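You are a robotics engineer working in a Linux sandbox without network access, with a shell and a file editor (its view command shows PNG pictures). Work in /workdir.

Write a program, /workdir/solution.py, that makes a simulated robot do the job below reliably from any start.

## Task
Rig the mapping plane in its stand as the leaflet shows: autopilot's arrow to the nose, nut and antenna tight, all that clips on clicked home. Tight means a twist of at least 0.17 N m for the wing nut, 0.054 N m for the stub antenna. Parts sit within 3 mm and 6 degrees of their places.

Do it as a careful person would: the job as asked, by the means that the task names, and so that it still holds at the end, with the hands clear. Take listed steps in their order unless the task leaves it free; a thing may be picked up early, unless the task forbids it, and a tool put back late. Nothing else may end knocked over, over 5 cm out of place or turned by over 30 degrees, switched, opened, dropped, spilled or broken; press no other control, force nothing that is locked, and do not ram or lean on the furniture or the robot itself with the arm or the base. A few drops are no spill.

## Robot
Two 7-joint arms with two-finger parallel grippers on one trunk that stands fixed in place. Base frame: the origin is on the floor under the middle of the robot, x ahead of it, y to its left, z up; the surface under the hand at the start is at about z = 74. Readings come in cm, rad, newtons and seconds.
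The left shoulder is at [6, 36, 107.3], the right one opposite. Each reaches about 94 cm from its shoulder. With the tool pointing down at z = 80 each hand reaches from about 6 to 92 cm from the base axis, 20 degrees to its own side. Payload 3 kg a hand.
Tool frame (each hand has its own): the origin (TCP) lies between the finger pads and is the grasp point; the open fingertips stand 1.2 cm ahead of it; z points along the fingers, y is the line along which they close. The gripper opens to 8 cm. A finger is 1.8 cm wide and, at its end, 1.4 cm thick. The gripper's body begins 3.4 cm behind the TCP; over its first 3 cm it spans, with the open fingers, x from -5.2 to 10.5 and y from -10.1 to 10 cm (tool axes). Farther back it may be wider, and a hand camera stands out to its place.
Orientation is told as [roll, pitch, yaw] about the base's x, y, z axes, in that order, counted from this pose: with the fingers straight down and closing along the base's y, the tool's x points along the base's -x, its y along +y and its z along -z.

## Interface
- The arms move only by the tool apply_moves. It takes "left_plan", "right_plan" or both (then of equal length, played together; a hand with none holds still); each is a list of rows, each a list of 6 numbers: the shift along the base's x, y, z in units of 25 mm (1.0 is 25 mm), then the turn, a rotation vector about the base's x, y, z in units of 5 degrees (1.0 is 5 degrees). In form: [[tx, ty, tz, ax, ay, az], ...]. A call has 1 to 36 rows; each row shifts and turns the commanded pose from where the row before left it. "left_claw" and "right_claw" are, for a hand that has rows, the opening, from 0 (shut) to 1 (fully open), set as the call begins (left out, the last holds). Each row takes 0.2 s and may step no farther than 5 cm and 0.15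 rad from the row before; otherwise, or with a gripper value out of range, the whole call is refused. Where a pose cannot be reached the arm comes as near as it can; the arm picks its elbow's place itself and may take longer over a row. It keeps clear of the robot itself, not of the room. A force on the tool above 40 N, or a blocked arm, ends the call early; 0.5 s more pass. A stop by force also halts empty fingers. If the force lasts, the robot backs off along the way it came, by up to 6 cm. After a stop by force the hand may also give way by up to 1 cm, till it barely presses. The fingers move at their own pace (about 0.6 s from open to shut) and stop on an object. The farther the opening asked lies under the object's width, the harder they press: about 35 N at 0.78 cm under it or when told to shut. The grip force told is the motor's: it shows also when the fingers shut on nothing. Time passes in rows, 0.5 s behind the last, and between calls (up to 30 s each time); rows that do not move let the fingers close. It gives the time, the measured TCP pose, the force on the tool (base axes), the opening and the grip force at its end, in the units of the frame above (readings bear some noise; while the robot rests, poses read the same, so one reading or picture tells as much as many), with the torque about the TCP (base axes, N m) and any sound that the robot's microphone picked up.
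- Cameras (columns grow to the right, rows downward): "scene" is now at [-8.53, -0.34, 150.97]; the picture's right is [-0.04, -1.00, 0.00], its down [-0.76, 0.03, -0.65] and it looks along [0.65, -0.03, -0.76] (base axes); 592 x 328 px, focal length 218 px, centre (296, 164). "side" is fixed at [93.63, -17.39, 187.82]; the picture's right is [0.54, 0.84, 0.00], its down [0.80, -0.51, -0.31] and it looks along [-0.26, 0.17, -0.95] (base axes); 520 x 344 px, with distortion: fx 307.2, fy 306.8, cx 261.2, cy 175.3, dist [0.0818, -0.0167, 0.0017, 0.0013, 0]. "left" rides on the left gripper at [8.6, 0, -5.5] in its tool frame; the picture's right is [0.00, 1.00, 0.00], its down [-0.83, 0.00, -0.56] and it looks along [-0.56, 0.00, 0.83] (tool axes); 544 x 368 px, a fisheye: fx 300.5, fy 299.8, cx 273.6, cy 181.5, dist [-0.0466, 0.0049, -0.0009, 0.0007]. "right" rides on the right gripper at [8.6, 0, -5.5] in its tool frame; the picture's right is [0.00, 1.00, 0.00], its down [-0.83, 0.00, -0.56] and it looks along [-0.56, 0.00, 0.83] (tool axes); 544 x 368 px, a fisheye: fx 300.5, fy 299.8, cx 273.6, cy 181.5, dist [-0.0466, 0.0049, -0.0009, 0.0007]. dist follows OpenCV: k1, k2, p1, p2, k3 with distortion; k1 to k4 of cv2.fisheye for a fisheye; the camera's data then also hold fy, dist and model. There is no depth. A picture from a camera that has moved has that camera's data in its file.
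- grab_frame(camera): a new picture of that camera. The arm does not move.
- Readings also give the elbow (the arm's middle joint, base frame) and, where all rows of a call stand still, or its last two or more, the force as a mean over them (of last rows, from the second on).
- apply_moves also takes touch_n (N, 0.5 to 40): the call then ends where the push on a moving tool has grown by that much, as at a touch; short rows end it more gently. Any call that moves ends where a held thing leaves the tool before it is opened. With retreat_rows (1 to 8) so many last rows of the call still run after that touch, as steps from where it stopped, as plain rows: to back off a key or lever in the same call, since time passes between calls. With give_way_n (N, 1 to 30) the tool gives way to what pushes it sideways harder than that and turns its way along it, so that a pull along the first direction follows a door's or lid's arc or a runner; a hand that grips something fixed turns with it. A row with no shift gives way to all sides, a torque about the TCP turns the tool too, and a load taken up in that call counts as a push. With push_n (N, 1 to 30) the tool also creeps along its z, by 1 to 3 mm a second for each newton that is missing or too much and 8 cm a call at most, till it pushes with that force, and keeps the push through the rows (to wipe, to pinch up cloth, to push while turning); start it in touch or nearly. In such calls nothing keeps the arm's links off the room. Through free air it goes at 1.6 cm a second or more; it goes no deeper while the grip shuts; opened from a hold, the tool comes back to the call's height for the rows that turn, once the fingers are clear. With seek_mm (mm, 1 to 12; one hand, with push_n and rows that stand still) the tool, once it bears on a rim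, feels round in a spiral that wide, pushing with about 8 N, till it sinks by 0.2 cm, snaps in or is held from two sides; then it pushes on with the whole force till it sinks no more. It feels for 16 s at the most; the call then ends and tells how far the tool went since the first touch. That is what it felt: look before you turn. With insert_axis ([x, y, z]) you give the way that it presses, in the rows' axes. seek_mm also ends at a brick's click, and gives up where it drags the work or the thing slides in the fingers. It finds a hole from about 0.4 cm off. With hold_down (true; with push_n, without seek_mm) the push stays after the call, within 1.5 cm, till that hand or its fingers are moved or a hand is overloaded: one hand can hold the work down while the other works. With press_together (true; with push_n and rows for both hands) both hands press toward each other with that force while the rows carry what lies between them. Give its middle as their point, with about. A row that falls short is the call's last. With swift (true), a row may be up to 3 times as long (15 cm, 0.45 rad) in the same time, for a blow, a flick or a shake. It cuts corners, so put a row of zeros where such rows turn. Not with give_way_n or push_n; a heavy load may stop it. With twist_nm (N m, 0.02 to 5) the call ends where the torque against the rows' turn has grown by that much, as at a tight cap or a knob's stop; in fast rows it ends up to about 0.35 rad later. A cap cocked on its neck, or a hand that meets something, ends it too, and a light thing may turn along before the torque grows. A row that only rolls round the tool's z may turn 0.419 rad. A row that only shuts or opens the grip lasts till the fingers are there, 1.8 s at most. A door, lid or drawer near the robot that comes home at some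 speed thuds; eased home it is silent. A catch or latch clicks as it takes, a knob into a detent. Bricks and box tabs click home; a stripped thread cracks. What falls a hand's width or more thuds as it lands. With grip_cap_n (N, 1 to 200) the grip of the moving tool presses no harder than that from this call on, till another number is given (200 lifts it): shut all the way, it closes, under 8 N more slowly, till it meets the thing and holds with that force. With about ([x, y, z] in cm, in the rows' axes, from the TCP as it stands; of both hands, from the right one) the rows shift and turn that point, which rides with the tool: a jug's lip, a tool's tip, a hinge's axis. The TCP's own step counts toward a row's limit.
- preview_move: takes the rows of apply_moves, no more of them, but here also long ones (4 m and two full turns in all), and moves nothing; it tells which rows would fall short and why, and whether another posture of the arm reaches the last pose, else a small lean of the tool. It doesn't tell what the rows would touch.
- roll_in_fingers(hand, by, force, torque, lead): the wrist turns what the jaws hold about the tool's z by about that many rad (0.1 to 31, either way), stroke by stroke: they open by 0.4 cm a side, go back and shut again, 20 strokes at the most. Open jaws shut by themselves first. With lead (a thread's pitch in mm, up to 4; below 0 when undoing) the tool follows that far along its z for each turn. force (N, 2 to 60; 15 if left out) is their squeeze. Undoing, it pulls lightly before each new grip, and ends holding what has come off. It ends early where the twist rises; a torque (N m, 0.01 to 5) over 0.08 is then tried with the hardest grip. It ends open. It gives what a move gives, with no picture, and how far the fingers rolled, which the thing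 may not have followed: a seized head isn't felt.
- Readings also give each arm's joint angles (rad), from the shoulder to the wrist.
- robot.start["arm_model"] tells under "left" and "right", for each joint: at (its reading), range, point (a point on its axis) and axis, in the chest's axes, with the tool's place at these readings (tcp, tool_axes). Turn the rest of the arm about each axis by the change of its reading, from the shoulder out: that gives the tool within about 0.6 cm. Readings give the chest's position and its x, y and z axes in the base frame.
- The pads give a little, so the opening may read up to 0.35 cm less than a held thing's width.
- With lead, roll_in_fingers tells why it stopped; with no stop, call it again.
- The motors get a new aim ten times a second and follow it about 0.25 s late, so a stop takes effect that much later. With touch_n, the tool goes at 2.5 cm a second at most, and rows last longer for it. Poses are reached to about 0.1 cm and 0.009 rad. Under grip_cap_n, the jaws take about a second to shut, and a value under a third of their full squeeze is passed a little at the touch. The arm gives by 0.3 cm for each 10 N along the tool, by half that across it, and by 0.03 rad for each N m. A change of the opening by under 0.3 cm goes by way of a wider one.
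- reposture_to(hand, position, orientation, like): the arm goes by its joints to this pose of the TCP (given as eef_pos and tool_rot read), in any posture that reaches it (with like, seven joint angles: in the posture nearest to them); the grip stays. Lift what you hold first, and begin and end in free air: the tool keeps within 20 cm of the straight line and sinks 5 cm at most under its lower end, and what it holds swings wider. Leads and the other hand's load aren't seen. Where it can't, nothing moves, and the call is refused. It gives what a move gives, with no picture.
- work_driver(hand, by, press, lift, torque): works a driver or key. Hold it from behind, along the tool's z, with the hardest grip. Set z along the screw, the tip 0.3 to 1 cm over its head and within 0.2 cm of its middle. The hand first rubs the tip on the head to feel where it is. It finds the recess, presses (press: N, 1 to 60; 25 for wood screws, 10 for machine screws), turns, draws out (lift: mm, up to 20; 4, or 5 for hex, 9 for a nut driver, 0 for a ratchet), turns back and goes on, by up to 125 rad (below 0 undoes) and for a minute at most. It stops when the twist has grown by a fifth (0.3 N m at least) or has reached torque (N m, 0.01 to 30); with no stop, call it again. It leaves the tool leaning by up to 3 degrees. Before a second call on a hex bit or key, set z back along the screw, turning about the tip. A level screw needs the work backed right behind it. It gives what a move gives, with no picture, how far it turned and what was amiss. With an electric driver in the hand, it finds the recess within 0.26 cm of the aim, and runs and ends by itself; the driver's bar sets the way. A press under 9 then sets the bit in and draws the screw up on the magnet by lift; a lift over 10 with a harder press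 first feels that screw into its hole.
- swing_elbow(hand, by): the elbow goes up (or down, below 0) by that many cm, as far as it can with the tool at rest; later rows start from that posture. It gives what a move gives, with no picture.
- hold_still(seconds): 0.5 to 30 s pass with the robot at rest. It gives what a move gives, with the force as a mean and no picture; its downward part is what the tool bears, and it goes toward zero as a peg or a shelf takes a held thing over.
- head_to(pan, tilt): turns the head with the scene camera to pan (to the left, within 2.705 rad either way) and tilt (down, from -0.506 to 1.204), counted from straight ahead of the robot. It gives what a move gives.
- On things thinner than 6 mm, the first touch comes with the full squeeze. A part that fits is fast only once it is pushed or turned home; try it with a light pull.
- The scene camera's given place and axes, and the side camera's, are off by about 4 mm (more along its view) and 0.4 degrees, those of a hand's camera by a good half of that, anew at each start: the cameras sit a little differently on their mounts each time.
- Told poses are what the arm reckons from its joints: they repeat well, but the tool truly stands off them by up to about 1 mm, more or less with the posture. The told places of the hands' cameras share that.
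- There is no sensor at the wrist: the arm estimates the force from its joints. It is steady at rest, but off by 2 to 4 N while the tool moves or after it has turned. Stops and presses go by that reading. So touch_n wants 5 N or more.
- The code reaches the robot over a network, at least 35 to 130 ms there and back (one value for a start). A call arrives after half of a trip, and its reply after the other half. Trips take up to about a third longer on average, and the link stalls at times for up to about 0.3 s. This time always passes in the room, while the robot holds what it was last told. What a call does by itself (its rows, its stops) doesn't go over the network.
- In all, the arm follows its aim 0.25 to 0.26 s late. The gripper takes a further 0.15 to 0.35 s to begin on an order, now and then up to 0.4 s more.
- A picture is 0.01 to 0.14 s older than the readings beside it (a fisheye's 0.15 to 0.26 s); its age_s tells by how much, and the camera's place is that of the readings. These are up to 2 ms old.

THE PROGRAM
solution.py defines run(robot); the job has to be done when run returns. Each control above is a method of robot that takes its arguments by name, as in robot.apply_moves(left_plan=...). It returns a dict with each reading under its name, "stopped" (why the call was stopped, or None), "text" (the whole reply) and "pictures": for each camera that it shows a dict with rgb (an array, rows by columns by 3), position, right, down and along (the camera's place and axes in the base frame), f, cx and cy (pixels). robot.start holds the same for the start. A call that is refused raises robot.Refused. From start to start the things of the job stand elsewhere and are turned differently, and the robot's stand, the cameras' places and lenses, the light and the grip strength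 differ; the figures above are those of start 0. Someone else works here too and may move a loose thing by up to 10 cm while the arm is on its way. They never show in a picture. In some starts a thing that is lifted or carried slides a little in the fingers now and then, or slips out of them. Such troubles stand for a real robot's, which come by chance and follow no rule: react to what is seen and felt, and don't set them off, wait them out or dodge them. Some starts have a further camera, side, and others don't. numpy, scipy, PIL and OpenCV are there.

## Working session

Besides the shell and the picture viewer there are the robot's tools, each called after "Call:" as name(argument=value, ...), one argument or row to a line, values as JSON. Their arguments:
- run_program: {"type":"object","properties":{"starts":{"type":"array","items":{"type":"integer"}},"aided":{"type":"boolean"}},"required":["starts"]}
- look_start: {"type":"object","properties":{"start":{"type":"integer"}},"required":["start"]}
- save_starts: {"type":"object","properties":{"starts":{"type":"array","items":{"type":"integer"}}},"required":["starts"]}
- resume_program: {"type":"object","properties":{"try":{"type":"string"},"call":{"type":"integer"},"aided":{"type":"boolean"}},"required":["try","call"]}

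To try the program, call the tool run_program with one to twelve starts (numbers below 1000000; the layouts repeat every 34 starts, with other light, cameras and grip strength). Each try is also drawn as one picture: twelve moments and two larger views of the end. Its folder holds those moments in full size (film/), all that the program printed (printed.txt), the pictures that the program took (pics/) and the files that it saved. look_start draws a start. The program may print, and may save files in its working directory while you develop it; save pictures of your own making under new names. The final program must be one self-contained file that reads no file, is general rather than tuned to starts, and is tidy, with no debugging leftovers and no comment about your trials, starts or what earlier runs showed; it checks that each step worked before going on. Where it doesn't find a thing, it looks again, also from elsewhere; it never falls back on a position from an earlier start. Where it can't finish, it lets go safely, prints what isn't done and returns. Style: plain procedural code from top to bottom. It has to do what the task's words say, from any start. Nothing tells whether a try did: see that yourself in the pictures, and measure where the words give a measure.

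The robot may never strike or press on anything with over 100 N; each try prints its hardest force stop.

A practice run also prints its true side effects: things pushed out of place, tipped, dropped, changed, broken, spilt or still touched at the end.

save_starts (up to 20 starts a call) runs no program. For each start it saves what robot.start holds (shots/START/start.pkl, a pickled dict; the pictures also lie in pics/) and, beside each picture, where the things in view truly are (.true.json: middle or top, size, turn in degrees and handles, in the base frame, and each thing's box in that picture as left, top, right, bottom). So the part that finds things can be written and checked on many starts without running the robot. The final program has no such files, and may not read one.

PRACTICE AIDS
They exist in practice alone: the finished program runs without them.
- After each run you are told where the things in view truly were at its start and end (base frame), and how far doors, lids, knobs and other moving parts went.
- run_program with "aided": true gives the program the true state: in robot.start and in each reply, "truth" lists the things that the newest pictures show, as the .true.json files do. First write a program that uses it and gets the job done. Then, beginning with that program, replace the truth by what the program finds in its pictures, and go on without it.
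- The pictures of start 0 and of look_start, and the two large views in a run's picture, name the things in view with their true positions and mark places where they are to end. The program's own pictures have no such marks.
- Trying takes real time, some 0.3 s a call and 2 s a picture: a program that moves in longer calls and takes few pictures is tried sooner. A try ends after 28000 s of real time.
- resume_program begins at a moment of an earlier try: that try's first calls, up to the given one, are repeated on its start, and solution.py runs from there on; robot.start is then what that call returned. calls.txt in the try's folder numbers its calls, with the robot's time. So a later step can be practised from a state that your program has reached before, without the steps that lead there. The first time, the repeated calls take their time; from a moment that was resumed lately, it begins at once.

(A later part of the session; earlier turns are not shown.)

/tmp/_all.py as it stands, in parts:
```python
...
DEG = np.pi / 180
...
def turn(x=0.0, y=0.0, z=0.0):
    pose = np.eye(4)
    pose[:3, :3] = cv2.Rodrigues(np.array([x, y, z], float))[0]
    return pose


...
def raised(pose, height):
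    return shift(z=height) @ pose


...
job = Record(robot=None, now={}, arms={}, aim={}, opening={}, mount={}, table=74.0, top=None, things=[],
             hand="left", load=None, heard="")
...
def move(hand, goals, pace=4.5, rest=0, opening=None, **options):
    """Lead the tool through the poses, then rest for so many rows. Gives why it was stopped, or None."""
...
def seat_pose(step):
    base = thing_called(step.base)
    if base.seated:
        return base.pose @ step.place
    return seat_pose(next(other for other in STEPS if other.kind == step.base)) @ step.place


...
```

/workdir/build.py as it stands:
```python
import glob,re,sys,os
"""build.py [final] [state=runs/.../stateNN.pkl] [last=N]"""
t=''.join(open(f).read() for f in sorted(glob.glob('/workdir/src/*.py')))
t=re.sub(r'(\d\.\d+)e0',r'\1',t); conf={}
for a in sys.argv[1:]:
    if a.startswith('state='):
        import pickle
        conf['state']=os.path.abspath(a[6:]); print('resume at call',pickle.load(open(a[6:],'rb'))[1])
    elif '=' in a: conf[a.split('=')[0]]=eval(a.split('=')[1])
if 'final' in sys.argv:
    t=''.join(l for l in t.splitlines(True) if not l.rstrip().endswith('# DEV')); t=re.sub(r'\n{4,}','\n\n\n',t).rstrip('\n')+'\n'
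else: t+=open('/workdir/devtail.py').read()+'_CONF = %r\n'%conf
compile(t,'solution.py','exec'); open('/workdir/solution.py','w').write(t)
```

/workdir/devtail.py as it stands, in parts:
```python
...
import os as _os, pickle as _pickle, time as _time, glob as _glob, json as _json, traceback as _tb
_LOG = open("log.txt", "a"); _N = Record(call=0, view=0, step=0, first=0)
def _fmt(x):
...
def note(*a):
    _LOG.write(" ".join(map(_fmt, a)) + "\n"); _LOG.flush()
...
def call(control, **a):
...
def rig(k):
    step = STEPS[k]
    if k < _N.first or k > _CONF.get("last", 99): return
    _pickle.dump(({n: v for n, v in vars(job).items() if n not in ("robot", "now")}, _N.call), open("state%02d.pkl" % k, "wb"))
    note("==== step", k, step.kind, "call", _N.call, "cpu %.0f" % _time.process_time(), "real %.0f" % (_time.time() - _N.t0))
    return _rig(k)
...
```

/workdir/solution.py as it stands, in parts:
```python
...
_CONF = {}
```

```bash
cd /workdir; for s in 0 1 4 7 25 32; do echo "--- $s"; grep -E "TROUBLE|CRASH|REFUSED|SLID|seek |looked|survey|joints off|==== end|slide" runs/008_start$s/log.txt | cut -c1-190; done
```

```text
--- 0
survey {'camera': [0.35, 0.23, 0.15], 'winglet': [0.71, 0.68, 0.11]}
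joints off [0.52 -0.08 -0.43 -0.01 -0.31 0.05 0.29]
joints off [0.53 -0.09 -0.44 -0.01 -0.32 0.05 0.30]
joints off [-0.57 -0.06 0.61 -0.01 0.32 0.04 -0.23]
looked for camera (0.74) [47.46 30.69 73.98]
joints off [-0.78 0.15 0.83 -0.02 -0.49 0.07 0.33]
in hand nut wide [0.26 0.00 -0.28] tight [0.02 -0.00 -0.14] [-0.02 2.13 0.00] 1.01 SLID
joints off [-0.41 0.06 0.48 -0.00 -0.26 0.01 0.18]
in hand servo wide [0.07 -0.02 0.09] tight [0.01 -0.03 0.12] [-0.01 8.45 -0.02] 0.91 SLID
joints off [0.54 0.14 -0.69 -0.03 0.59 0.10 -0.31]
joints off [-0.63 0.05 0.63 -0.00 -0.23 0.02 0.16]
joints off [0.46 0.04 -0.48 -0.00 0.28 0.00 -0.18]
joints off [-0.30 0.06 0.50 -0.01 -0.44 0.05 0.18]
in hand winglet wide [0.16 -0.01 -0.17] tight [0.01 -0.01 -0.00] [0.04 -2.77 -0.05] 0.77 SLID
==== end cpu 36 real 1620
--- 1
survey {'leaflet': [0.82, 0.1], 'pod': [0.59, 0.55, 0.0]}
joints off [0.57 -0.09 -0.46 -0.02 -0.33 0.07 0.31]
joints off [-0.76 0.05 0.74 0.00 -0.20 0.00 0.14]
TROUBLE stopped in row 7 (right hand): the held thing left the tool; the commanded pose is now the measured one
joints off [0.29 0.07 -0.47 -0.04 0.37 0.06 -0.16]
looked for camera (0.79) [42.12 21.12 74.09]
in hand camera wide [0.05 0.10 -0.12] tight [0.02 0.09 -0.10] [0.01 2.45 -0.00] 0.73 SLID
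seek 0.37
seek 0.31
seek 0.24
joints off [0.60 -0.10 -0.49 -0.02 -0.35 0.07 0.33]
joints off [-0.69 0.03 0.67 -0.00 -0.15 0.01 0.11]
joints off [-0.42 0.06 0.46 -0.01 -0.36 0.04 0.23]
in hand nut wide [0.17 -0.02 -0.25] tight [0.02 -0.01 -0.16] [0.06 0.94 -0.02] 0.94 SLID
joints off [0.87 -0.23 -0.67 -0.03 -0.53 0.17 0.51]
in hand fin wide [-0.25 -0.04 1.65] tight [-0.01 -0.02 0.41] [-0.08 -1.70 -0.41] 0.73 SLID
joints off [-0.59 0.08 0.61 -0.01 -0.41 0.05 0.27]
joints off [-0.61 0.08 0.62 -0.01 -0.40 0.04 0.26]
joints off [-0.34 0.07 0.54 -0.00 -0.44 0.04 0.19]
joints off [0.37 0.11 -0.64 -0.04 0.56 0.09 -0.23]
==== end cpu 40 real 1833
--- 4
survey {'leaflet': [0.2, 0.15], 'rest': [0.53, 0.08, 0.06]}
joints off [0.52 -0.07 -0.43 -0.01 -0.30 0.05 0.29]
joints off [-0.45 0.05 0.49 -0.01 -0.23 0.02 0.16]
TROUBLE the fingers did not get around the hatch
looked for leaflet (0.45) [84.45 6.88 74.10]
looked for rest (0.46 0.28 0.10 0.05) [60.15 -0.23 74.00]
looked for hatch (0.90) [78.29 17.00 74.02]
slide hatch left [-2.60 1.50 0.00] tilt 0.00
joints off [-0.23 0.02 0.29 0.01 -0.27 -0.01 0.14]
joints off [-0.47 0.08 0.53 -0.02 -0.43 0.06 0.26]
joints off [0.58 -0.09 -0.47 -0.01 -0.34 0.06 0.32]
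TROUBLE stopped in row 12 (left hand): the held thing left the tool; the commanded pose is now the measured one
joints off [0.45 0.05 -0.51 0.01 0.31 -0.03 -0.19]
looked for nut (0.79) [79.05 26.71 73.97]
joints off [-0.55 0.06 0.60 0.01 -0.28 0.00 0.19]
joints off [-0.54 0.11 0.64 -0.02 -0.47 0.07 0.27]
in hand red wing wide [0.04 -0.03 0.56] tight [0.02 -0.03 0.55] [0.82 -2.73 -0.39] 0.71 SLID
slide clamp left [-7.79 4.50 0.00] tilt 32.00
seek 0.04
joints off [0.03 -0.00 -0.03 0.01 0.02 -0.01 -0.01]
joints off [-0.47 0.09 0.57 -0.01 -0.48 0.07 0.27]
seek 0.01
joints off [0.87 -0.24 -0.67 -0.03 -0.54 0.17 0.51]
joints off [-0.52 0.09 0.59 -0.01 -0.46 0.06 0.28]
joints off [0.49 0.03 -0.50 0.00 0.22 -0.00 -0.16]
joints off [-0.62 0.04 0.63 0.00 -0.17 0.01 0.12]
joints off [0.57 -0.09 -0.46 -0.01 -0.34 0.06 0.32]
joints off [0.56 -0.08 -0.45 -0.01 -0.33 0.06 0.32]
==== end cpu 49 real 1806
--- 7
survey {'leaflet': [0.73, 0.14], 'pod': [0.62, 0.56, 0.0], 'gps': [0.39, 0.24, 0.22]}
joints off [0.55 -0.08 -0.45 -0.01 -0.32 0.06 0.30]
joints off [0.59 -0.10 -0.48 -0.01 -0.35 0.06 0.33]
joints off [0.29 0.06 -0.50 0.01 0.58 -0.03 -0.24]
joints off [0.73 -0.16 -0.59 -0.02 -0.44 0.11 0.42]
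TROUBLE the gps is not where it was
looked for gps (0.10 0.09 0.06 0.06 0.03 0.00) False
joints off [-0.57 -0.05 0.61 -0.01 0.31 0.03 -0.23]
looked for gps (0.43 0.21 0.16 0.15 0.15 0.08 0.07) [59.27 48.60 73.97]
TROUBLE the gps is not where it was
looked for gps (0.75) [60.26 41.37 74.00]
joints off [-0.46 0.04 0.45 -0.01 -0.25 0.02 0.17]
joints off [-0.52 0.12 0.65 -0.03 -0.43 0.19 0.22]
joints off [0.68 -0.14 -0.55 -0.02 -0.41 0.09 0.38]
joints off [-0.44 0.09 0.55 -0.01 -0.46 0.06 0.25]
seek -0.07
joints off [0.30 0.06 -0.47 -0.00 0.42 -0.01 -0.19]
in hand winglet wide [0.10 0.01 -0.29] tight [0.00 0.01 -0.18] [-0.21 1.66 -0.13] 0.76 SLID
in hand red wing wide [-0.03 -0.02 0.66] tight [-0.01 -0.03 0.64] [0.82 -1.58 -0.29] 0.77 SLID
TROUBLE the clamp is not where it was
joints off [0.34 0.07 -0.47 -0.02 0.35 0.03 -0.17]
looked for clamp (0.58 0.14 0.00) [76.41 16.43 73.91]
joints off [-0.36 0.10 0.61 -0.02 -0.53 0.02 0.23]
TROUBLE the clamp is not where it was
joints off [0.46 0.12 -0.65 -0.02 0.50 0.07 -0.25]
looked for clamp (0.60 0.00) [76.48 16.40 73.97]
joints off [-0.36 0.09 0.61 0.01 -0.53 0.01 0.23]
TROUBLE the clamp is not where it was
joints off [0.45 0.11 -0.65 -0.02 0.49 0.07 -0.24]
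looked for clamp (0.62) [76.46 16.41 73.96]
joints off [-0.37 0.10 0.61 -0.00 -0.54 0.01 0.23]
TROUBLE the clamp is not where it was
joints off [0.46 0.12 -0.65 -0.03 0.49 0.07 -0.24]
looked for clamp (0.61) [76.47 16.41 73.97]
joints off [-0.37 0.09 0.61 0.00 -0.53 0.01 0.23]
TROUBLE the clamp is not where it was
joints off [0.44 0.11 -0.63 -0.02 0.48 0.06 -0.23]
looked for clamp (0.61) [76.47 16.39 73.94]
joints off [-0.36 0.10 0.61 -0.01 -0.53 0.02 0.23]
TROUBLE the clamp is not where it was
joints off [0.45 0.11 -0.64 -0.02 0.49 0.07 -0.24]
looked for clamp (0.63) [76.47 16.39 73.92]
joints off [-0.36 0.10 0.61 -0.01 -0.53 0.02 0.23]
in hand clamp wide [0.10 -0.00 0.31] tight [0.04 -0.00 0.31] [0.03 -0.10 0.00] 0.51 SLID
joints off [-0.60 0.15 0.73 -0.03 -0.63 0.12 0.36]
in hand nut wide [0.16 -0.01 -0.21] tight [0.02 -0.01 -0.12] [-0.03 3.83 -0.00] 1.01 SLID
seek 0.55
joints off [0.54 -0.09 -0.44 -0.00 -0.31 0.05 0.30]
joints off [-0.47 0.09 0.56 -0.02 -0.46 0.06 0.27]
in hand servo wide [-0.04 -0.00 0.23] tight [-0.00 -0.00 0.18] [0.05 1.29 -0.00] 0.60 SLID
joints off [0.74 -0.16 -0.59 -0.02 -0.44 0.12 0.42]
joints off [0.71 -0.14 -0.56 -0.02 -0.42 0.10 0.40]
TROUBLE the tailplane is not where it was
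looked for tailplane (0.97) [81.68 -35.52 73.91]
in hand winglet wide [-0.10 -0.01 -0.21] tight [-0.03 -0.01 -0.26] [0.32 2.24 -0.27] 0.66 SLID
in hand winglet wide [-0.05 -0.00 0.02] tight [-0.01 -0.00 -0.03] [0.04 3.03 -0.07] 0.65 SLID
seek 0.25
==== end cpu 57 real 2146
--- 25
survey {'leaflet': [0.84, 0.09], 'rest': [0.72, 0.59, 0.16], 'camera': [0.59, 0.28, 0.28]}
TROUBLE the fingers did not get around the hatch
joints off [0.36 0.08 -0.52 -0.03 0.39 0.05 -0.18]
looked for hatch (0.86) [79.77 27.10 73.90]
joints off [-0.55 0.13 0.66 -0.03 -0.56 0.10 0.32]
joints off [0.68 0.05 -0.65 0.00 0.29 -0.01 -0.21]
joints off [-0.53 0.04 0.55 0.00 -0.21 0.01 0.14]
TROUBLE the antenna is not where it was
looked for antenna (0.82) [63.08 -31.47 73.98]
joints off [-0.65 0.22 0.90 -0.01 -0.56 0.04 0.34]
joints off [-0.60 0.07 0.63 -0.01 -0.28 0.02 0.20]
joints off [0.46 -0.06 -0.38 -0.01 -0.27 0.04 0.25]
joints off [0.50 -0.00 -0.50 -0.00 -0.06 -0.00 0.05]
joints off [-0.44 0.07 0.52 -0.01 -0.39 0.05 0.23]
joints off [0.36 0.08 -0.52 -0.01 0.47 0.05 -0.22]
joints off [-0.35 0.08 0.58 -0.02 -0.46 0.06 0.20]
joints off [0.57 0.13 -0.69 -0.02 0.51 0.08 -0.29]
==== end cpu 36 real 1491
--- 32
survey {}
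TROUBLE the camera is not where it was
looked for camera (0.82) [48.19 45.46 73.95]
joints off [-1.02 0.21 1.03 -0.04 -0.53 0.09 0.37]
joints off [0.92 -0.27 -0.71 -0.03 -0.57 0.19 0.55]
joints off [-0.69 0.05 0.67 -0.00 -0.28 0.01 0.20]
seek 0.02
joints off [0.47 -0.06 -0.39 -0.00 -0.28 0.04 0.26]
joints off [0.10 0.01 -0.15 -0.01 0.13 0.00 -0.05]
in hand fin wide [-0.00 -0.02 -0.16] tight [-0.00 -0.02 -0.15] [0.40 0.90 -0.05] 0.81 SLID
joints off [-0.56 0.08 0.63 -0.00 -0.36 0.03 0.23]
in hand winglet wide [-0.04 -0.01 -0.13] tight [-0.01 -0.01 -0.16] [0.35 3.01 -0.21] 0.70 SLID
in hand winglet wide [-0.01 -0.00 0.01] tight [-0.00 -0.00 -0.01] [0.08 2.71 -0.08] 0.66 SLID
seek 0.17
joints off [-0.54 0.19 0.77 -0.06 -0.76 0.18 0.36]
joints off [0.61 -0.11 -0.50 -0.01 -0.36 0.07 0.34]
joints off [-0.40 0.08 0.50 -0.02 -0.43 0.06 0.23]
joints off [0.37 0.06 -0.47 -0.01 0.35 0.04 -0.19]
==== end cpu 46 real 1871
```

```bash
cd /workdir; awk '/==== step 1 /,/==== step 2 /' runs/008_start1/log.txt | cut -c1-200; awk '/==== step 17 /,0' runs/008_start0/log.txt | tail -22| cut -c1-420
```

```text
==== step 1 camera call 40 cpu 9 real 100
pick camera right cost 2.42 [0.00 0.00 2.95] tilt 8.00 to [49.63 -4.97 78.38]
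  #41 62s r 10 claw=0.7 [52.38 20.29 89.31] F [0.0 -0.9 -0.9] w 5.58 T 0.11
  view 18
refit camera [-0.08 0.03 -0.03] [-0.02 0.08 1.30] 0.96
  #43 64s r 6 [52.33 20.25 79.83] F [0.4 0.3 -0.1] w 5.58 T 0.15
  view 19
refit camera [0.00 -0.03 -0.02] [-0.02 0.12 0.02] 0.87
  #45 65s r 6 touch_n=10 [52.28 20.23 77.24] F [-0.2 -0.3 0.2] w 5.58 T -0.21
  #46 67s r 2 claw=0.0 [52.27 20.23 77.24] F [-0.4 -0.3 0.3] w 3.54 T -0.10
  #47 68s r 3 [52.32 20.20 80.30] F [0.5 -0.2 -1.0] w 3.54 T -0.24
  #48 70s r 30 [52.13 17.71 88.18] F [-0.3 -0.1 -1.3] w 0.00 T -0.07 | row 7 (right): the held thing left the tool; the commanded pose is now the measured one
TROUBLE stopped in row 7 (right hand): the held thing left the tool; the commanded pose is now the measured one
  #49 72s r 2 claw=0.07 [52.18 17.78 88.17] F [-0.4 0.3 -0.9] w 0.60 T -0.16
  #50 73s r 2 [52.15 17.77 90.13] F [-0.4 -0.1 -1.3] w 0.60 T -0.12
  #51 81s r 34 claw=1.0 [63.83 13.84 92.25] F [-0.5 -4.3 5.5] w 8.01 T -0.50
  view 20
  #53 84s r 10 claw=1.0 [55.17 21.66 95.84] F [1.1 -4.2 3.9] w 8.01 T -0.16
joints off [0.29 0.07 -0.47 -0.04 0.37 0.06 -0.16]
  #54 85s r reposture_to [55.14 21.49 95.86] F [0.7 -4.6 4.2] w 8.01 T -0.13
  view 21
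  #56 89s r 16 claw=1.0 [52.14 18.27 98.28] F [1.2 -2.1 1.2] w 8.01 T 0.08
  view 22
looked for camera (0.79) [42.12 21.12 74.09]
pick camera right cost 1.68 [0.00 0.00 2.95] tilt 0.11 to [49.63 -4.97 78.38]
  #58 93s r 9 claw=0.7 [42.16 21.02 89.35] F [-0.4 -2.3 1.3] w 5.61 T -0.21
  view 23
refit camera [0.01 0.10 -0.04] [-0.04 0.01 1.83] 0.87
  #60 95s r 6 [42.13 21.07 79.83] F [-1.4 -1.9 0.6] w 5.61 T 0.06
  view 24
refit camera [0.08 -0.09 0.09] [-0.37 -0.05 -0.20] 0.67
  #62 97s r 6 touch_n=10 [42.18 21.04 77.48] F [1.4 1.0 -0.1] w 5.61 T -0.08
  #63 98s r 2 claw=0.0 [42.18 21.04 77.41] F [1.0 0.7 -0.1] w 3.36 T -0.04
  #64 100s r 3 [42.21 21.00 80.43] F [1.8 1.2 -1.8] w 3.36 T -0.25
  #65 104s r 17 [49.46 -10.02 90.40] F [1.8 -1.5 2.2] w 3.36 T -0.16
  view 25
in hand camera wide [0.05 0.10 -0.12] tight [0.02 0.09 -0.10] [0.01 2.45 -0.00] 0.73 SLID
refit fuselage [0.03 -0.12 -0.07] [-0.00 0.03 -0.01] 0.63
  #67 106s r 6 [49.42 -5.17 85.43] F [1.6 -1.3 2.3] w 3.36 T -0.22
  view 26
in hand camera wide [0.04 0.03 -0.02] tight [0.01 0.03 -0.01] [0.01 0.04 -0.04] 0.75 
refit fuselage [-0.03 0.02 -0.01] [-0.01 0.04 0.02] 0.59
  #69 107s r 5 [49.50 -5.19 83.77] F [0.7 -1.9 2.5] w 3.36 T -0.17
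miss [-0.03 0.03 0.06] [0.07 0.06 0.01]
  #70 108s r 2 [49.50 -5.19 83.56] F [0.9 -1.7 2.5] w 3.36 T -0.09
above [0.03 -0.03 2.08]
  #71 110s r 19 touch_n=6 [49.51 -5.17 83.51] F [0.3 0.0 0.4] w 3.36 T -0.09 | row 4 (right): touch
touch [0.04 -0.01 2.03]
  #72 115s r 4 push_n=10 seek_mm=3 [49.34 -5.24 81.85] F [1.7 1.3 0.0] w 3.36 T -0.12 | the right tool went since the first touch: [-0.15, -0.08, -1.66] row 4 (right): it sank and bears again, or is h
seek 0.37
  #73 116s r 5 [49.33 -5.25 84.61] F [1.8 0.4 -1.4] w 3.36 T -0.17
  #74 118s r 3 [49.48 -5.14 85.45] F [1.7 0.6 -1.1] w 3.36 T -0.08
  view 27
in hand camera wide [0.10 0.04 -0.03] tight [0.03 0.03 -0.00] [0.22 -1.13 -0.08] 0.72 
refit fuselage [0.00 -0.04 0.05] [-0.00 0.01 0.03] 0.59
  #76 119s r 5 [49.46 -5.18 83.84] F [1.1 0.4 -0.6] w 3.36 T -0.14
miss [0.01 -0.04 0.04] [-0.28 0.18 0.13]
  #77 120s r 2 [49.48 -5.20 83.60] F [1.1 0.7 0.0] w 3.36 T -0.04
above [0.01 0.02 2.07]
  #78 121s r 19 touch_n=6 [49.48 -5.21 83.53] F [0.4 0.1 -0.4] w 3.36 T -0.12 | row 3 (right): touch
touch [0.01 0.01 2.00]
  #79 126s r 4 push_n=10 seek_mm=3 [49.31 -5.21 81.84] F [-0.6 -0.8 -0.6] w 3.36 T -0.14 | the right tool went since the first touch: [-0.19, -0.07, -1.7] row 4 (right): it sank and bears again, or is
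seek 0.31
  #80 128s r 5 [49.26 -5.26 84.61] F [0.1 -0.4 -1.7] w 3.36 T 0.00
  #81 129s r 3 [49.48 -5.26 85.55] F [0.3 0.0 -1.5] w 3.36 T -0.02
  view 28
in hand camera wide [0.09 0.03 -0.03] tight [0.03 0.03 0.00] [0.10 -0.65 -0.05] 0.73 
refit fuselage [-0.07 -0.00 0.02] [-0.00 0.01 0.01] 0.54
  #83 130s r 5 [49.58 -5.22 83.86] F [0.3 -0.1 -1.8] w 3.36 T 0.06
miss [-0.02 -0.00 0.04] [-0.34 0.08 0.25]
  #84 132s r 2 [49.59 -5.20 83.64] F [-0.3 -0.3 -2.2] w 3.36 T -0.01
above [0.18 -0.00 2.09]
  #85 133s r 19 touch_n=6 [49.62 -5.17 83.55] F [0.6 -0.2 -0.1] w 3.36 T -0.18 | row 4 (right): touch
touch [0.21 0.03 2.00]
  #86 140s r 4 push_n=10 seek_mm=3 [49.40 -5.22 81.79] F [0.1 -1.0 1.1] w 3.36 T -0.13 | the right tool went since the first touch: [-0.19, -0.06, -1.74] row 4 (right): it sank and bears again, or is 
seek 0.24
  #87 142s r 6 [49.44 -5.17 81.78] F [-3.3 -3.6 14.3] w 3.36 T -0.03
  #88 143s r 1 [49.46 -5.13 81.79] F [-0.2 -1.0 0.9] w 3.36 T 0.05
  #89 144s r 2 claw=0.52 [49.46 -5.17 81.79] F [-0.4 -0.6 0.2] w 4.14 T 0.08
  #90 146s r 5 [49.38 -5.19 88.77] F [0.0 0.3 1.0] w 4.14 T -0.10
  view 29
refit fuselage [0.07 -0.00 -0.04] [-0.00 0.02 0.01] 0.61
sits [0.03 -0.01 0.10] [0.56 0.81 -0.33] 0.80 
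==== step 2 autopilot call 91 cpu 11 real 204
  view 124
in hand antenna wide [0.10 -0.00 -0.06] tight [0.01 -0.01 0.01] [0.49 -0.20 -0.00] 0.97 
refit fuselage [0.01 0.02 0.00] [0.00 0.01 -0.06] 0.59
  #452 862s r 5 [68.26 10.07 89.32] F [1.4 0.5 -2.3] w 1.00 T 0.09
miss [0.03 -0.05 0.03] [0.19 -0.22 0.05]
  #453 864s r 2 [68.23 10.07 89.05] F [1.2 0.1 -2.2] w 1.00 T 0.15
above [-0.07 0.04 1.15]
  #454 866s r 13 touch_n=6 [68.29 10.04 88.20] F [0.8 0.5 0.9] w 1.00 T -0.11 | row 11 (right): touch
touch [-0.00 0.02 0.30]
  #455 928s r roll_in_fingers by=31 force=20 torque=0.08 lead=0.8 [68.32 9.97 88.03] F [-2.7 0.5 3.6] w 1.83 T -0.16 | fingers rolled: 17.977 strokes: 7
rolled 0.13
  #456 1006s r roll_in_fingers by=31 force=20 torque=0.08 lead=0.8 [68.25 10.01 88.83] F [0.1 0.1 -0.7] w 1.78 T 0.02 | fingers rolled: 7.295 strokes: 8
rolled 0.93
  #457 1017s r roll_in_fingers by=31 force=20 torque=0.08 lead=0.8 [68.26 9.97 88.87] F [1.0 0.8 -1.1] w 1.65 T 0.09 | fingers rolled: 0.035 strokes: 2 stopped: the twist at the wrist rose to the torque asked for
rolled 0.97
  #458 1019s r 2 claw=0.23 [68.26 9.97 88.87] F [0.9 1.0 -1.1] w 1.76 T 0.11
  #459 1020s r 5 [68.26 9.97 95.85] F [0.8 0.5 -1.0] w 1.76 T -0.01
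  view 125
refit fuselage [0.02 0.10 -0.04] [0.00 0.00 -0.11] 0.53
sits [-0.06 -0.03 0.19] [-0.24 -0.10 0.10] 0.82 
  #461 1025s r 20 [37.05 -49.98 111.99] F [-1.1 1.2 -0.8] w 1.76 T -0.09
==== end cpu 36 real 1620
```

```bash
cd /workdir; for s in 0 1 4 7 25 32; do echo "--- $s"; grep -E -B1 -A1 "roll_in" runs/008_start$s/log.txt | grep -v "^--" | sed 's/roll_in_fingers by=31 force=20//; s/the twist at the wrist rose to the torque asked for/TWIST/' | cut -c1-220 | paste -sd' ' | sed 's/touch/\ntouch/g'; grep -E "^sits" runs/008_start$s/log.txt | sed -n '9p;18p'; done; grep -E "^sits|==== step" runs/008_start25/log.txt | cut -c1-100 | paste - - | sed 's/call.*sits//'
```

```text
--- 0

touch [0.00 0.01 0.58]   #229 418s l  torque=0.24 lead=0.8 [60.46 10.04 86.23] F [-1.1 0.0 -1.3] w 3.79 T -0.11 | fingers rolled: 17.104 strokes: 6 rolled 0.42   #230 483s l  torque=0.24 lead=0.8 [60.45 10.02 86.30] F [-0.4 -0.7 -2.4] w 3.78 T -0.09 | fingers rolled: 15.708 strokes: 6 rolled 0.49   #231 520s l  torque=0.24 lead=0.8 [60.46 9.96 86.30] F [0.2 0.3 -0.3] w 3.78 T -0.14 | fingers rolled: 4.992 strokes: 4 stopped: TWIST rolled 0.49 
touch [-0.00 0.02 0.30]   #455 928s r  torque=0.08 lead=0.8 [68.32 9.97 88.03] F [-2.7 0.5 3.6] w 1.83 T -0.16 | fingers rolled: 17.977 strokes: 7 rolled 0.13   #456 1006s r  torque=0.08 lead=0.8 [68.25 10.01 88.83] F [0.1 0.1 -0.7] w 1.78 T 0.02 | fingers rolled: 7.295 strokes: 8 rolled 0.93   #457 1017s r  torque=0.08 lead=0.8 [68.26 9.97 88.87] F [1.0 0.8 -1.1] w 1.65 T 0.09 | fingers rolled: 0.035 strokes: 2 stopped: TWIST rolled 0.97
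sits [0.06 -0.02 -0.01] [2.53 -2.65 -0.57] 0.95 
sits [-0.06 -0.03 0.19] [-0.24 -0.10 0.10] 0.82 
--- 1

touch [-0.02 0.01 0.49]   #303 563s l  torque=0.24 lead=0.8 [60.44 -4.96 86.52] F [-3.2 1.8 0.9] w 3.81 T 0.08 | fingers rolled: 20.769 strokes: 7 rolled 0.41   #304 626s l  torque=0.24 lead=0.8 [60.46 -5.02 86.34] F [-2.1 0.4 -0.4] w 3.78 T -0.09 | fingers rolled: 15.533 strokes: 6 rolled 0.23   #305 707s l  torque=0.24 lead=0.8 [60.49 -4.95 86.49] F [-2.2 2.0 0.1] w 3.78 T 0.01 | fingers rolled: 13.247 strokes: 8 stopped: TWIST rolled 0.38 
touch [-0.03 0.04 0.29]   #513 1095s r  torque=0.08 lead=0.8 [68.36 -5.07 88.13] F [1.4 -1.1 1.6] w 1.80 T -0.02 | fingers rolled: 17.104 strokes: 6 rolled 0.25   #514 1130s r  torque=0.08 lead=0.8 [68.31 -5.10 88.28] F [-0.1 3.3 -3.1] w 1.77 T -0.15 | fingers rolled: 3.421 strokes: 4 stopped: TWIST rolled 0.41
sits [0.10 0.03 0.12] [0.12 0.42 -0.92] 0.95 
sits [-0.02 -0.00 0.07] [0.26 -0.46 0.00] 0.83 
--- 4

touch [0.04 -0.00 0.46]   #278 551s l  torque=0.24 lead=0.8 [60.47 -0.04 86.13] F [1.3 -0.1 0.5] w 3.78 T -0.09 | fingers rolled: 18.5 strokes: 7 rolled 0.28   #279 612s l  torque=0.24 lead=0.8 [60.49 -0.06 85.98] F [0.9 -0.6 0.1] w 3.78 T 0.13 | fingers rolled: 15.708 strokes: 6 rolled 0.12   #280 646s l  torque=0.24 lead=0.8 [60.51 0.06 85.87] F [-1.3 2.1 0.7] w 3.78 T 0.13 | fingers rolled: 3.648 strokes: 4 stopped: TWIST rolled 0.02 
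touch [-0.02 -0.03 0.30]   #493 1059s r  torque=0.08 lead=0.8 [68.32 -0.08 88.00] F [-1.9 8.6 2.5] w 1.74 T -0.01 | fingers rolled: 17.977 strokes: 7 rolled -0.01   #494 1081s r  torque=0.08 lead=0.8 [68.31 -0.07 88.04] F [0.4 -0.6 -1.8] w 1.80 T 0.00 | fingers rolled: 0.559 strokes: 2 stopped: TWIST rolled 0.03
sits [0.02 0.09 0.17] [-0.93 -0.34 -0.61] 0.97 
sits [0.03 0.05 -0.04] [0.63 0.09 0.11] 0.85 
--- 7
seek 0.55   #422 830s r  torque=0.24 lead=0.8 [65.43 -5.11 86.44] F [0.8 -2.7 -3.8] w 3.92 T 0.31 | fingers rolled: 18.151 strokes: 7 rolled 0.48   #423 892s r  torque=0.24 lead=0.8 [65.34 -5.15 86.41] F [2.8 -1.4 -3.4] w 3.80 T 0.33 | fingers rolled: 15.708 strokes: 6 rolled 0.45   #424 927s r  torque=0.24 lead=0.8 [65.45 -5.15 86.37] F [1.4 0.4 -1.0] w 3.80 T -0.10 | fingers rolled: 3.648 strokes: 4 stopped: TWIST rolled 0.40 
touch [0.02 0.07 0.29]   #675 1391s r  torque=0.08 lead=0.8 [73.37 -5.06 88.21] F [0.6 -4.8 -5.2] w 1.80 T 0.39 | fingers rolled: 18.326 strokes: 7 rolled 0.20   #676 1412s r  torque=0.08 lead=0.8 [73.39 -5.03 88.26] F [-0.4 -1.4 -2.6] w 1.77 T -0.08 | fingers rolled: 0.367 strokes: 2 stopped: TWIST rolled 0.25
sits [-0.08 0.06 0.19] [0.80 -0.75 0.29] 0.96 
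sits [-0.11 0.00 -0.04] [-0.15 -0.16 0.12] 0.83 
--- 25

touch [0.02 -0.06 0.33]   #263 482s l  torque=0.24 lead=0.8 [60.48 -5.15 86.30] F [0.7 0.3 -2.4] w 3.85 T 0.10 | fingers rolled: 18.326 strokes: 7 rolled 0.12   #264 541s l  torque=0.24 lead=0.8 [60.46 -4.98 86.08] F [0.3 1.3 -1.7] w 3.85 T -0.12 | fingers rolled: 15.708 strokes: 6 rolled -0.10   #265 575s l  torque=0.24 lead=0.8 [60.45 -4.99 86.09] F [1.2 0.7 -2.6] w 3.89 T -0.11 | fingers rolled: 4.363 strokes: 4 stopped: TWIST rolled -0.09 
touch [0.02 -0.02 0.35]   #460 929s r  torque=0.08 lead=0.8 [68.24 -5.12 88.13] F [0.3 -1.8 1.0] w 1.79 T 0.41 | fingers rolled: 17.977 strokes: 7 rolled 0.16   #461 950s r  torque=0.08 lead=0.8 [68.28 -5.18 88.14] F [-0.4 0.8 -1.1] w 1.79 T -0.50 | fingers rolled: 0.559 strokes: 2 stopped: TWIST rolled 0.17
sits [0.00 -0.11 0.20] [-0.63 0.04 0.38] 0.96 
sits [0.02 0.01 -0.00] [-0.05 -0.02 0.17] 0.89 
--- 32

touch [0.01 0.01 0.48]   #283 552s l  torque=0.24 lead=0.8 [60.54 10.05 86.48] F [0.2 1.7 -0.9] w 3.83 T -0.08 | fingers rolled: 17.977 strokes: 7 rolled 0.37   #284 616s l  torque=0.24 lead=0.8 [60.55 9.85 86.33] F [-1.5 0.4 -0.5] w 3.83 T -0.07 | fingers rolled: 15.708 strokes: 6 rolled 0.22   #285 654s l  torque=0.24 lead=0.8 [60.54 9.93 86.32] F [-1.1 -0.3 -2.0] w 3.89 T -0.05 | fingers rolled: 4.102 strokes: 4 stopped: TWIST rolled 0.21 
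touch [-0.02 0.06 0.24]   #539 1127s r  torque=0.08 lead=0.8 [68.37 9.90 88.15] F [0.3 2.5 1.1] w 1.72 T 0.22 | fingers rolled: 16.406 strokes: 6 rolled 0.12   #540 1179s r  torque=0.08 lead=0.8 [68.30 9.85 88.25] F [-0.3 -3.0 -3.1] w 1.78 T -0.27 | fingers rolled: 3.194 strokes: 7 stopped: TWIST rolled 0.22
sits [-0.00 -0.02 0.02] [-0.11 0.47 -1.24] 0.96 
sits [-0.02 -0.07 0.19] [0.74 0.72 -0.05] 0.86 
==== step 0 battery  [0.12 0.03 -0.01] [-0.05 -0.07 -0.56] 0.85 
==== step 1 camera  [-0.12 0.00 0.01] [-0.07 3.90 0.16] 0.92 
==== step 2 autopilot  [0.10 0.03 0.11] [0.03 -0.60 -0.13] 0.79 
==== step 3 hatch  [-0.04 0.01 -0.01] [-0.12 -0.03 0.08] 0.85 heard: snap
==== step 4 gps  [0.05 0.01 -0.04] [0.76 1.44 -0.46] 0.69 heard: snap
==== step 5 green wing  [-0.02 0.02 0.02] [0.16 -0.31 0.26] 0.80 
==== step 6 red wing  [-0.04 0.02 0.04] [0.19 -0.28 0.18] 0.80 
==== step 7 clamp  [-0.06 -0.01 0.07] [0.10 -0.36 0.16] 0.81 
==== step 8 nut  [0.00 -0.11 0.20] [-0.63 0.04 0.38] 0.96 
==== step 9 servo  [0.08 -0.03 0.13] [0.29 0.20 0.84] 0.89 
==== step 10 servo  [0.07 0.02 0.19] [0.02 -1.29 -0.10] 0.84 
==== step 11 pod  [0.02 -0.00 -0.09] [0.44 -0.26 1.26] 0.73 heard: snap
==== step 12 pod  [0.06 0.01 -0.09] [-0.43 -0.57 -0.25] 0.69 heard: snap
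==== step 13 winglet  [-0.07 -0.00 -0.00] [0.17 -0.35 -0.02] 0.54 heard: snap
==== step 14 winglet  [0.06 0.09 0.31] [0.51 1.48 -1.75] 0.60 heard: snap
==== step 15 tailplane  [-0.06 -0.12 0.13] [-0.01 0.31 -0.08] 0.94 
==== step 16 fin  [0.04 0.00 0.14] [0.09 0.56 -0.07] 0.86 heard: snap
==== step 17 antenna  [0.02 0.01 -0.00] [-0.05 -0.02 0.17] 0.89 
```

View /workdir/runs/008_start0/film.png

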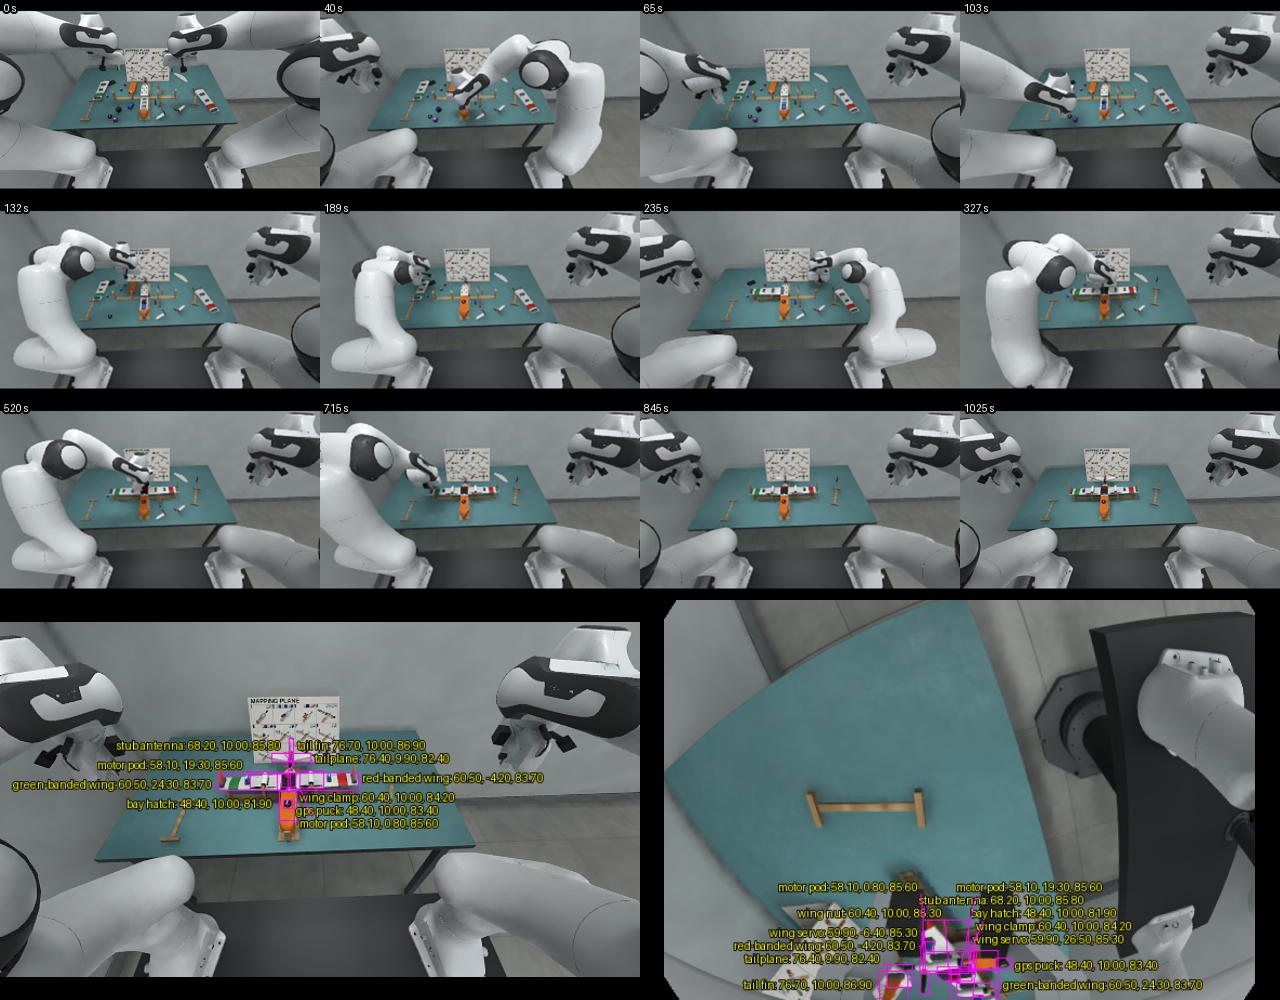

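```bash
cd /workdir; python - <<'E'
t=open('build.py').read()
t=t.replace("    elif '=' in a:","    elif a.startswith('exp='): extra=open(a[4:]).read()\n    elif '=' in a:").replace("conf={}","conf={}; extra=''").replace("%conf\n","%conf+extra\n")
open('build.py','w').write(t)
t=open('devtail.py').read()
t=t.replace('''    if k < _N.first or k > _CONF.get("last", 99): return''','''    if k < _N.first or k > _CONF.get("last", 99) or k not in _CONF.get("steps", range(99)): return''')
t=t.replace('''_LOG = open(''','''_START = int(_os.getcwd().split("start")[-1].split("_")[0]) if "start" in _os.getcwd() else -1
_LOG = open(''')
open('devtail.py','w').write(t)
E
cat > exp1.py <<'E'
_CONF['steps']=[17] if _START%34==0 else [5,6,7,8]
def would_be_shut_in(part, number): return part.kind=='nut' and number==5 and part.moves==0
_screw=screw_down
def screw_down(step):
    _screw(step); hand=job.hand
    name={'nut':'wing nut','antenna':'stub antenna'}[step.kind]
    def read(tag,n=1):
        T=[call('hold_still',seconds=4)[hand+'_wrist_torque'][2] for _ in range(n)]
        r=job.robot.grab_frame(camera=hand); _N.call+=1
        tr=r.get('truth'); tr=tr['things'] if isinstance(tr,dict) and 'things' in tr else tr
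        t=[t for t in tr if t['name']==name]
        note('PROBE',tag,T,'tool yaw %.1f'%(job.now[hand+'_tool_rot'][2]/DEG),[(x['yaw'],x['centre'][2]) for x in t],job.heard); job.heard=''
        return t
    note(read('open',4)); note(job.now['text'])
    z=seat_pose(step)[2,3]+(2.6 if step.kind=='antenna' else 0.3)+1.2
    move(hand,[raised(job.aim[hand],z-job.aim[hand][2,3])],pace=0.4,rest=1)
    move(hand,[],rest=3,opening=0); read('shut',3)
    for k in range(6): move(hand,[job.aim[hand]@turn(z=-4*DEG)]); read('undo')
    for k in range(24): move(hand,[job.aim[hand]@turn(z=3*DEG)]); read('do')
    for k in range(12):
        move(hand,[job.aim[hand]@turn(z=8*DEG)]); read('more')
        if abs(job.now[hand+'_wrist_torque'][2])>1.2: break
E
python build.py exp=exp1.py
```

```text
(no output)
```

Call:
run_program(
  starts=[0,34,25],
  aided=true,
)

```text
start 0: the program ran to its end; ended at 383 s after 177 calls; force stops 0; side effects: none; picture: runs/009_start0/film.png
truly, at the start (base frame, cm): plane battery middle [50.7, 21.3, 75.7], turned -116.0 degrees; mapping camera middle [47.4, 30.6, 75.7], turned -39.0 degrees; autopilot middle [38.3, 31.4, 75.6], turned 179.0 degrees; red-banded wing middle [55.5, -41.6, 75.9], turned -162.0 degrees; wing servo middle [63.1, 43.6, 75.4], turned 111.0 degrees; green-banded wing middle [71.9, 51.0, 76.2], turned -1.0 degrees; wing servo middle [70.4, 32.7, 75.4], turned -147.0 degrees; wing clamp middle [81.4, 44.6, 74.4], turned -145.0 degrees; tailplane middle [87.2, -25.7, 74.4], turned 38.0 degrees; bay hatch middle [72.7, 22.3, 75.6], turned -95.0 degrees; gps puck middle [42.0, 36.6, 74.7], turned 3.0 degrees; wing nut middle [77.0, 30.2, 74.8], turned -60.0 degrees; tail fin middle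 [52.3, -2.6, 78.1], turned -97.0 degrees; stub antenna middle [52.4, 1.3, 77.0], turned 23.0 degrees; motor pod middle [40.0, -2.9, 75.7], turned 35.0 degrees; motor pod middle [45.7, -18.6, 75.7], turned -140.0 degrees
truly, at the end (base frame, cm): plane battery middle [50.7, 21.3, 75.7], turned -116.0 degrees; mapping camera middle [47.4, 30.6, 75.7], turned -39.0 degrees; autopilot middle [38.3, 31.4, 75.6], turned 179.0 degrees; red-banded wing middle [55.5, -41.6, 75.9], turned -162.0 degrees; wing servo middle [63.1, 43.6, 75.4], turned 111.0 degrees; green-banded wing middle [71.9, 51.0, 76.2], turned -1.0 degrees; wing servo middle [70.4, 32.7, 75.4], turned -147.0 degrees; wing clamp middle [81.4, 44.6, 74.4], turned -145.0 degrees; tailplane middle [87.2, -25.7, 74.4], turned 38.0 degrees; bay hatch middle [72.7, 22.3, 75.6], turned -95.0 degrees; gps puck middle [42.0, 36.6, 74.7], turned 3.0 degrees; wing nut middle [77.0, 30.2, 74.8], turned -60.0 degrees; tail fin middle [52.3, -2.6, 78.1], turned -97.0 degrees; stub antenna middle [68.3, 9.9, 85.8], turned 48.0 degrees; motor pod middle [40.0, -2.9, 75.7], turned 35.0 degrees; motor pod middle [45.7, -18.6, 75.7], turned -140.0 degrees

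start 34: the program ran to its end; ended at 420 s after 177 calls; force stops 0; side effects: none; picture: runs/009_start34/film.png
truly, at the start (base frame, cm): plane battery middle [50.7, 21.4, 75.7], turned -116.0 degrees; mapping camera middle [47.4, 30.7, 75.7], turned -39.0 degrees; autopilot middle [38.3, 31.4, 75.6], turned 179.0 degrees; red-banded wing middle [55.5, -41.6, 75.9], turned -161.0 degrees; wing servo middle [63.1, 43.6, 75.4], turned 111.0 degrees; green-banded wing middle [71.9, 51.0, 76.2], turned -1.0 degrees; wing servo middle [70.4, 32.8, 75.4], turned -147.0 degrees; wing clamp middle [81.4, 44.7, 74.4], turned -145.0 degrees; tailplane middle [87.2, -25.7, 74.4], turned 38.0 degrees; bay hatch middle [72.7, 22.4, 75.6], turned -95.0 degrees; gps puck middle [41.9, 36.6, 74.7], turned 3.0 degrees; wing nut middle [77.0, 30.3, 74.8], turned -60.0 degrees; tail fin middle [52.3, -2.6, 78.1], turned -97.0 degrees; stub antenna middle [52.4, 1.4, 77.0], turned 23.0 degrees; motor pod middle [40.0, -2.9, 75.7], turned 35.0 degrees; motor pod middle [45.7, -18.5, 75.7], turned -140.0 degrees
truly, at the end (base frame, cm): plane battery middle [50.7, 21.4, 75.7], turned -116.0 degrees; mapping camera middle [47.4, 30.7, 75.7], turned -39.0 degrees; autopilot middle [38.3, 31.4, 75.6], turned 179.0 degrees; red-banded wing middle [55.5, -41.6, 75.9], turned -161.0 degrees; wing servo middle [63.1, 43.6, 75.4], turned 111.0 degrees; green-banded wing middle [71.9, 51.0, 76.2], turned -1.0 degrees; wing servo middle [70.4, 32.8, 75.4], turned -147.0 degrees; wing clamp middle [81.4, 44.7, 74.4], turned -145.0 degrees; tailplane middle [87.2, -25.7, 74.4], turned 38.0 degrees; bay hatch middle [72.7, 22.4, 75.6], turned -95.0 degrees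; gps puck middle [41.9, 36.6, 74.7], turned 3.0 degrees; wing nut middle [77.0, 30.3, 74.8], turned -60.0 degrees; tail fin middle [52.3, -2.6, 78.1], turned -97.0 degrees; stub antenna middle [68.3, 10.0, 85.8], turned 15.0 degrees; motor pod middle [40.0, -2.9, 75.7], turned 35.0 degrees; motor pod middle [45.7, -18.5, 75.7], turned -140.0 degrees

start 25: the program ran to its end; ended at 593 s after 253 calls; force stops 0; side effects: none; picture: runs/009_start25/film.png
truly, at the start (base frame, cm): plane battery middle [53.9, 9.0, 75.7], turned 103.0 degrees; mapping camera middle [66.8, 30.0, 75.7], turned -47.0 degrees; autopilot middle [43.0, 4.8, 75.6], turned -10.0 degrees; red-banded wing middle [48.9, -55.6, 76.4], turned -17.0 degrees; wing servo middle [44.9, 11.2, 75.4], turned -169.0 degrees; green-banded wing middle [45.6, 43.0, 76.4], turned -24.0 degrees; wing servo middle [53.0, 17.6, 75.4], turned 130.0 degrees; wing clamp middle [52.6, 24.1, 74.4], turned -97.0 degrees; tailplane middle [80.4, -41.4, 74.4], turned 159.0 degrees; bay hatch middle [79.7, 27.2, 75.6], turned 133.0 degrees; gps puck middle [69.2, 9.6, 74.7], turned 164.0 degrees; wing nut middle [70.1, 2.8, 74.7], turned 77.0 degrees; tail fin middle [60.2, -38.9, 78.1], turned 111.0 degrees; stub antenna middle [63.1, -31.5, 77.0], turned 17.0 degrees; motor pod middle [46.3, -16.3, 75.7], turned 159.0 degrees; motor pod middle [45.8, -33.8, 75.7], turned 36.0 degrees
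truly, at the end (base frame, cm): plane battery middle [53.9, 9.0, 75.7], turned 103.0 degrees; mapping camera middle [66.8, 30.0, 75.7], turned -47.0 degrees; autopilot middle [43.0, 4.8, 75.6], turned -10.0 degrees; red-banded wing middle [60.5, -19.3, 83.7], turned -90.0 degrees; wing servo middle [44.9, 11.2, 75.4], turned -169.0 degrees; green-banded wing middle [60.6, 9.2, 83.7], turned -91.0 degrees; wing servo middle [53.0, 17.6, 75.4], turned 130.0 degrees; wing clamp middle [60.5, -5.0, 84.2], turned 90.0 degrees; tailplane middle [80.4, -41.4, 74.4], turned 159.0 degrees; bay hatch middle [79.7, 27.2, 75.6], turned 133.0 degrees; gps puck middle [69.2, 9.6, 74.7], turned 164.0 degrees; wing nut middle [60.5, -5.0, 85.3], turned 78.0 degrees; tail fin middle [60.2, -38.9, 78.1], turned 111.0 degrees; stub antenna middle [63.1, -31.5, 77.0], turned 17.0 degrees; motor pod middle [46.3, -16.3, 75.7], turned 159.0 degrees; motor pod middle [45.8, -33.8, 75.7], turned 36.0 degrees
```

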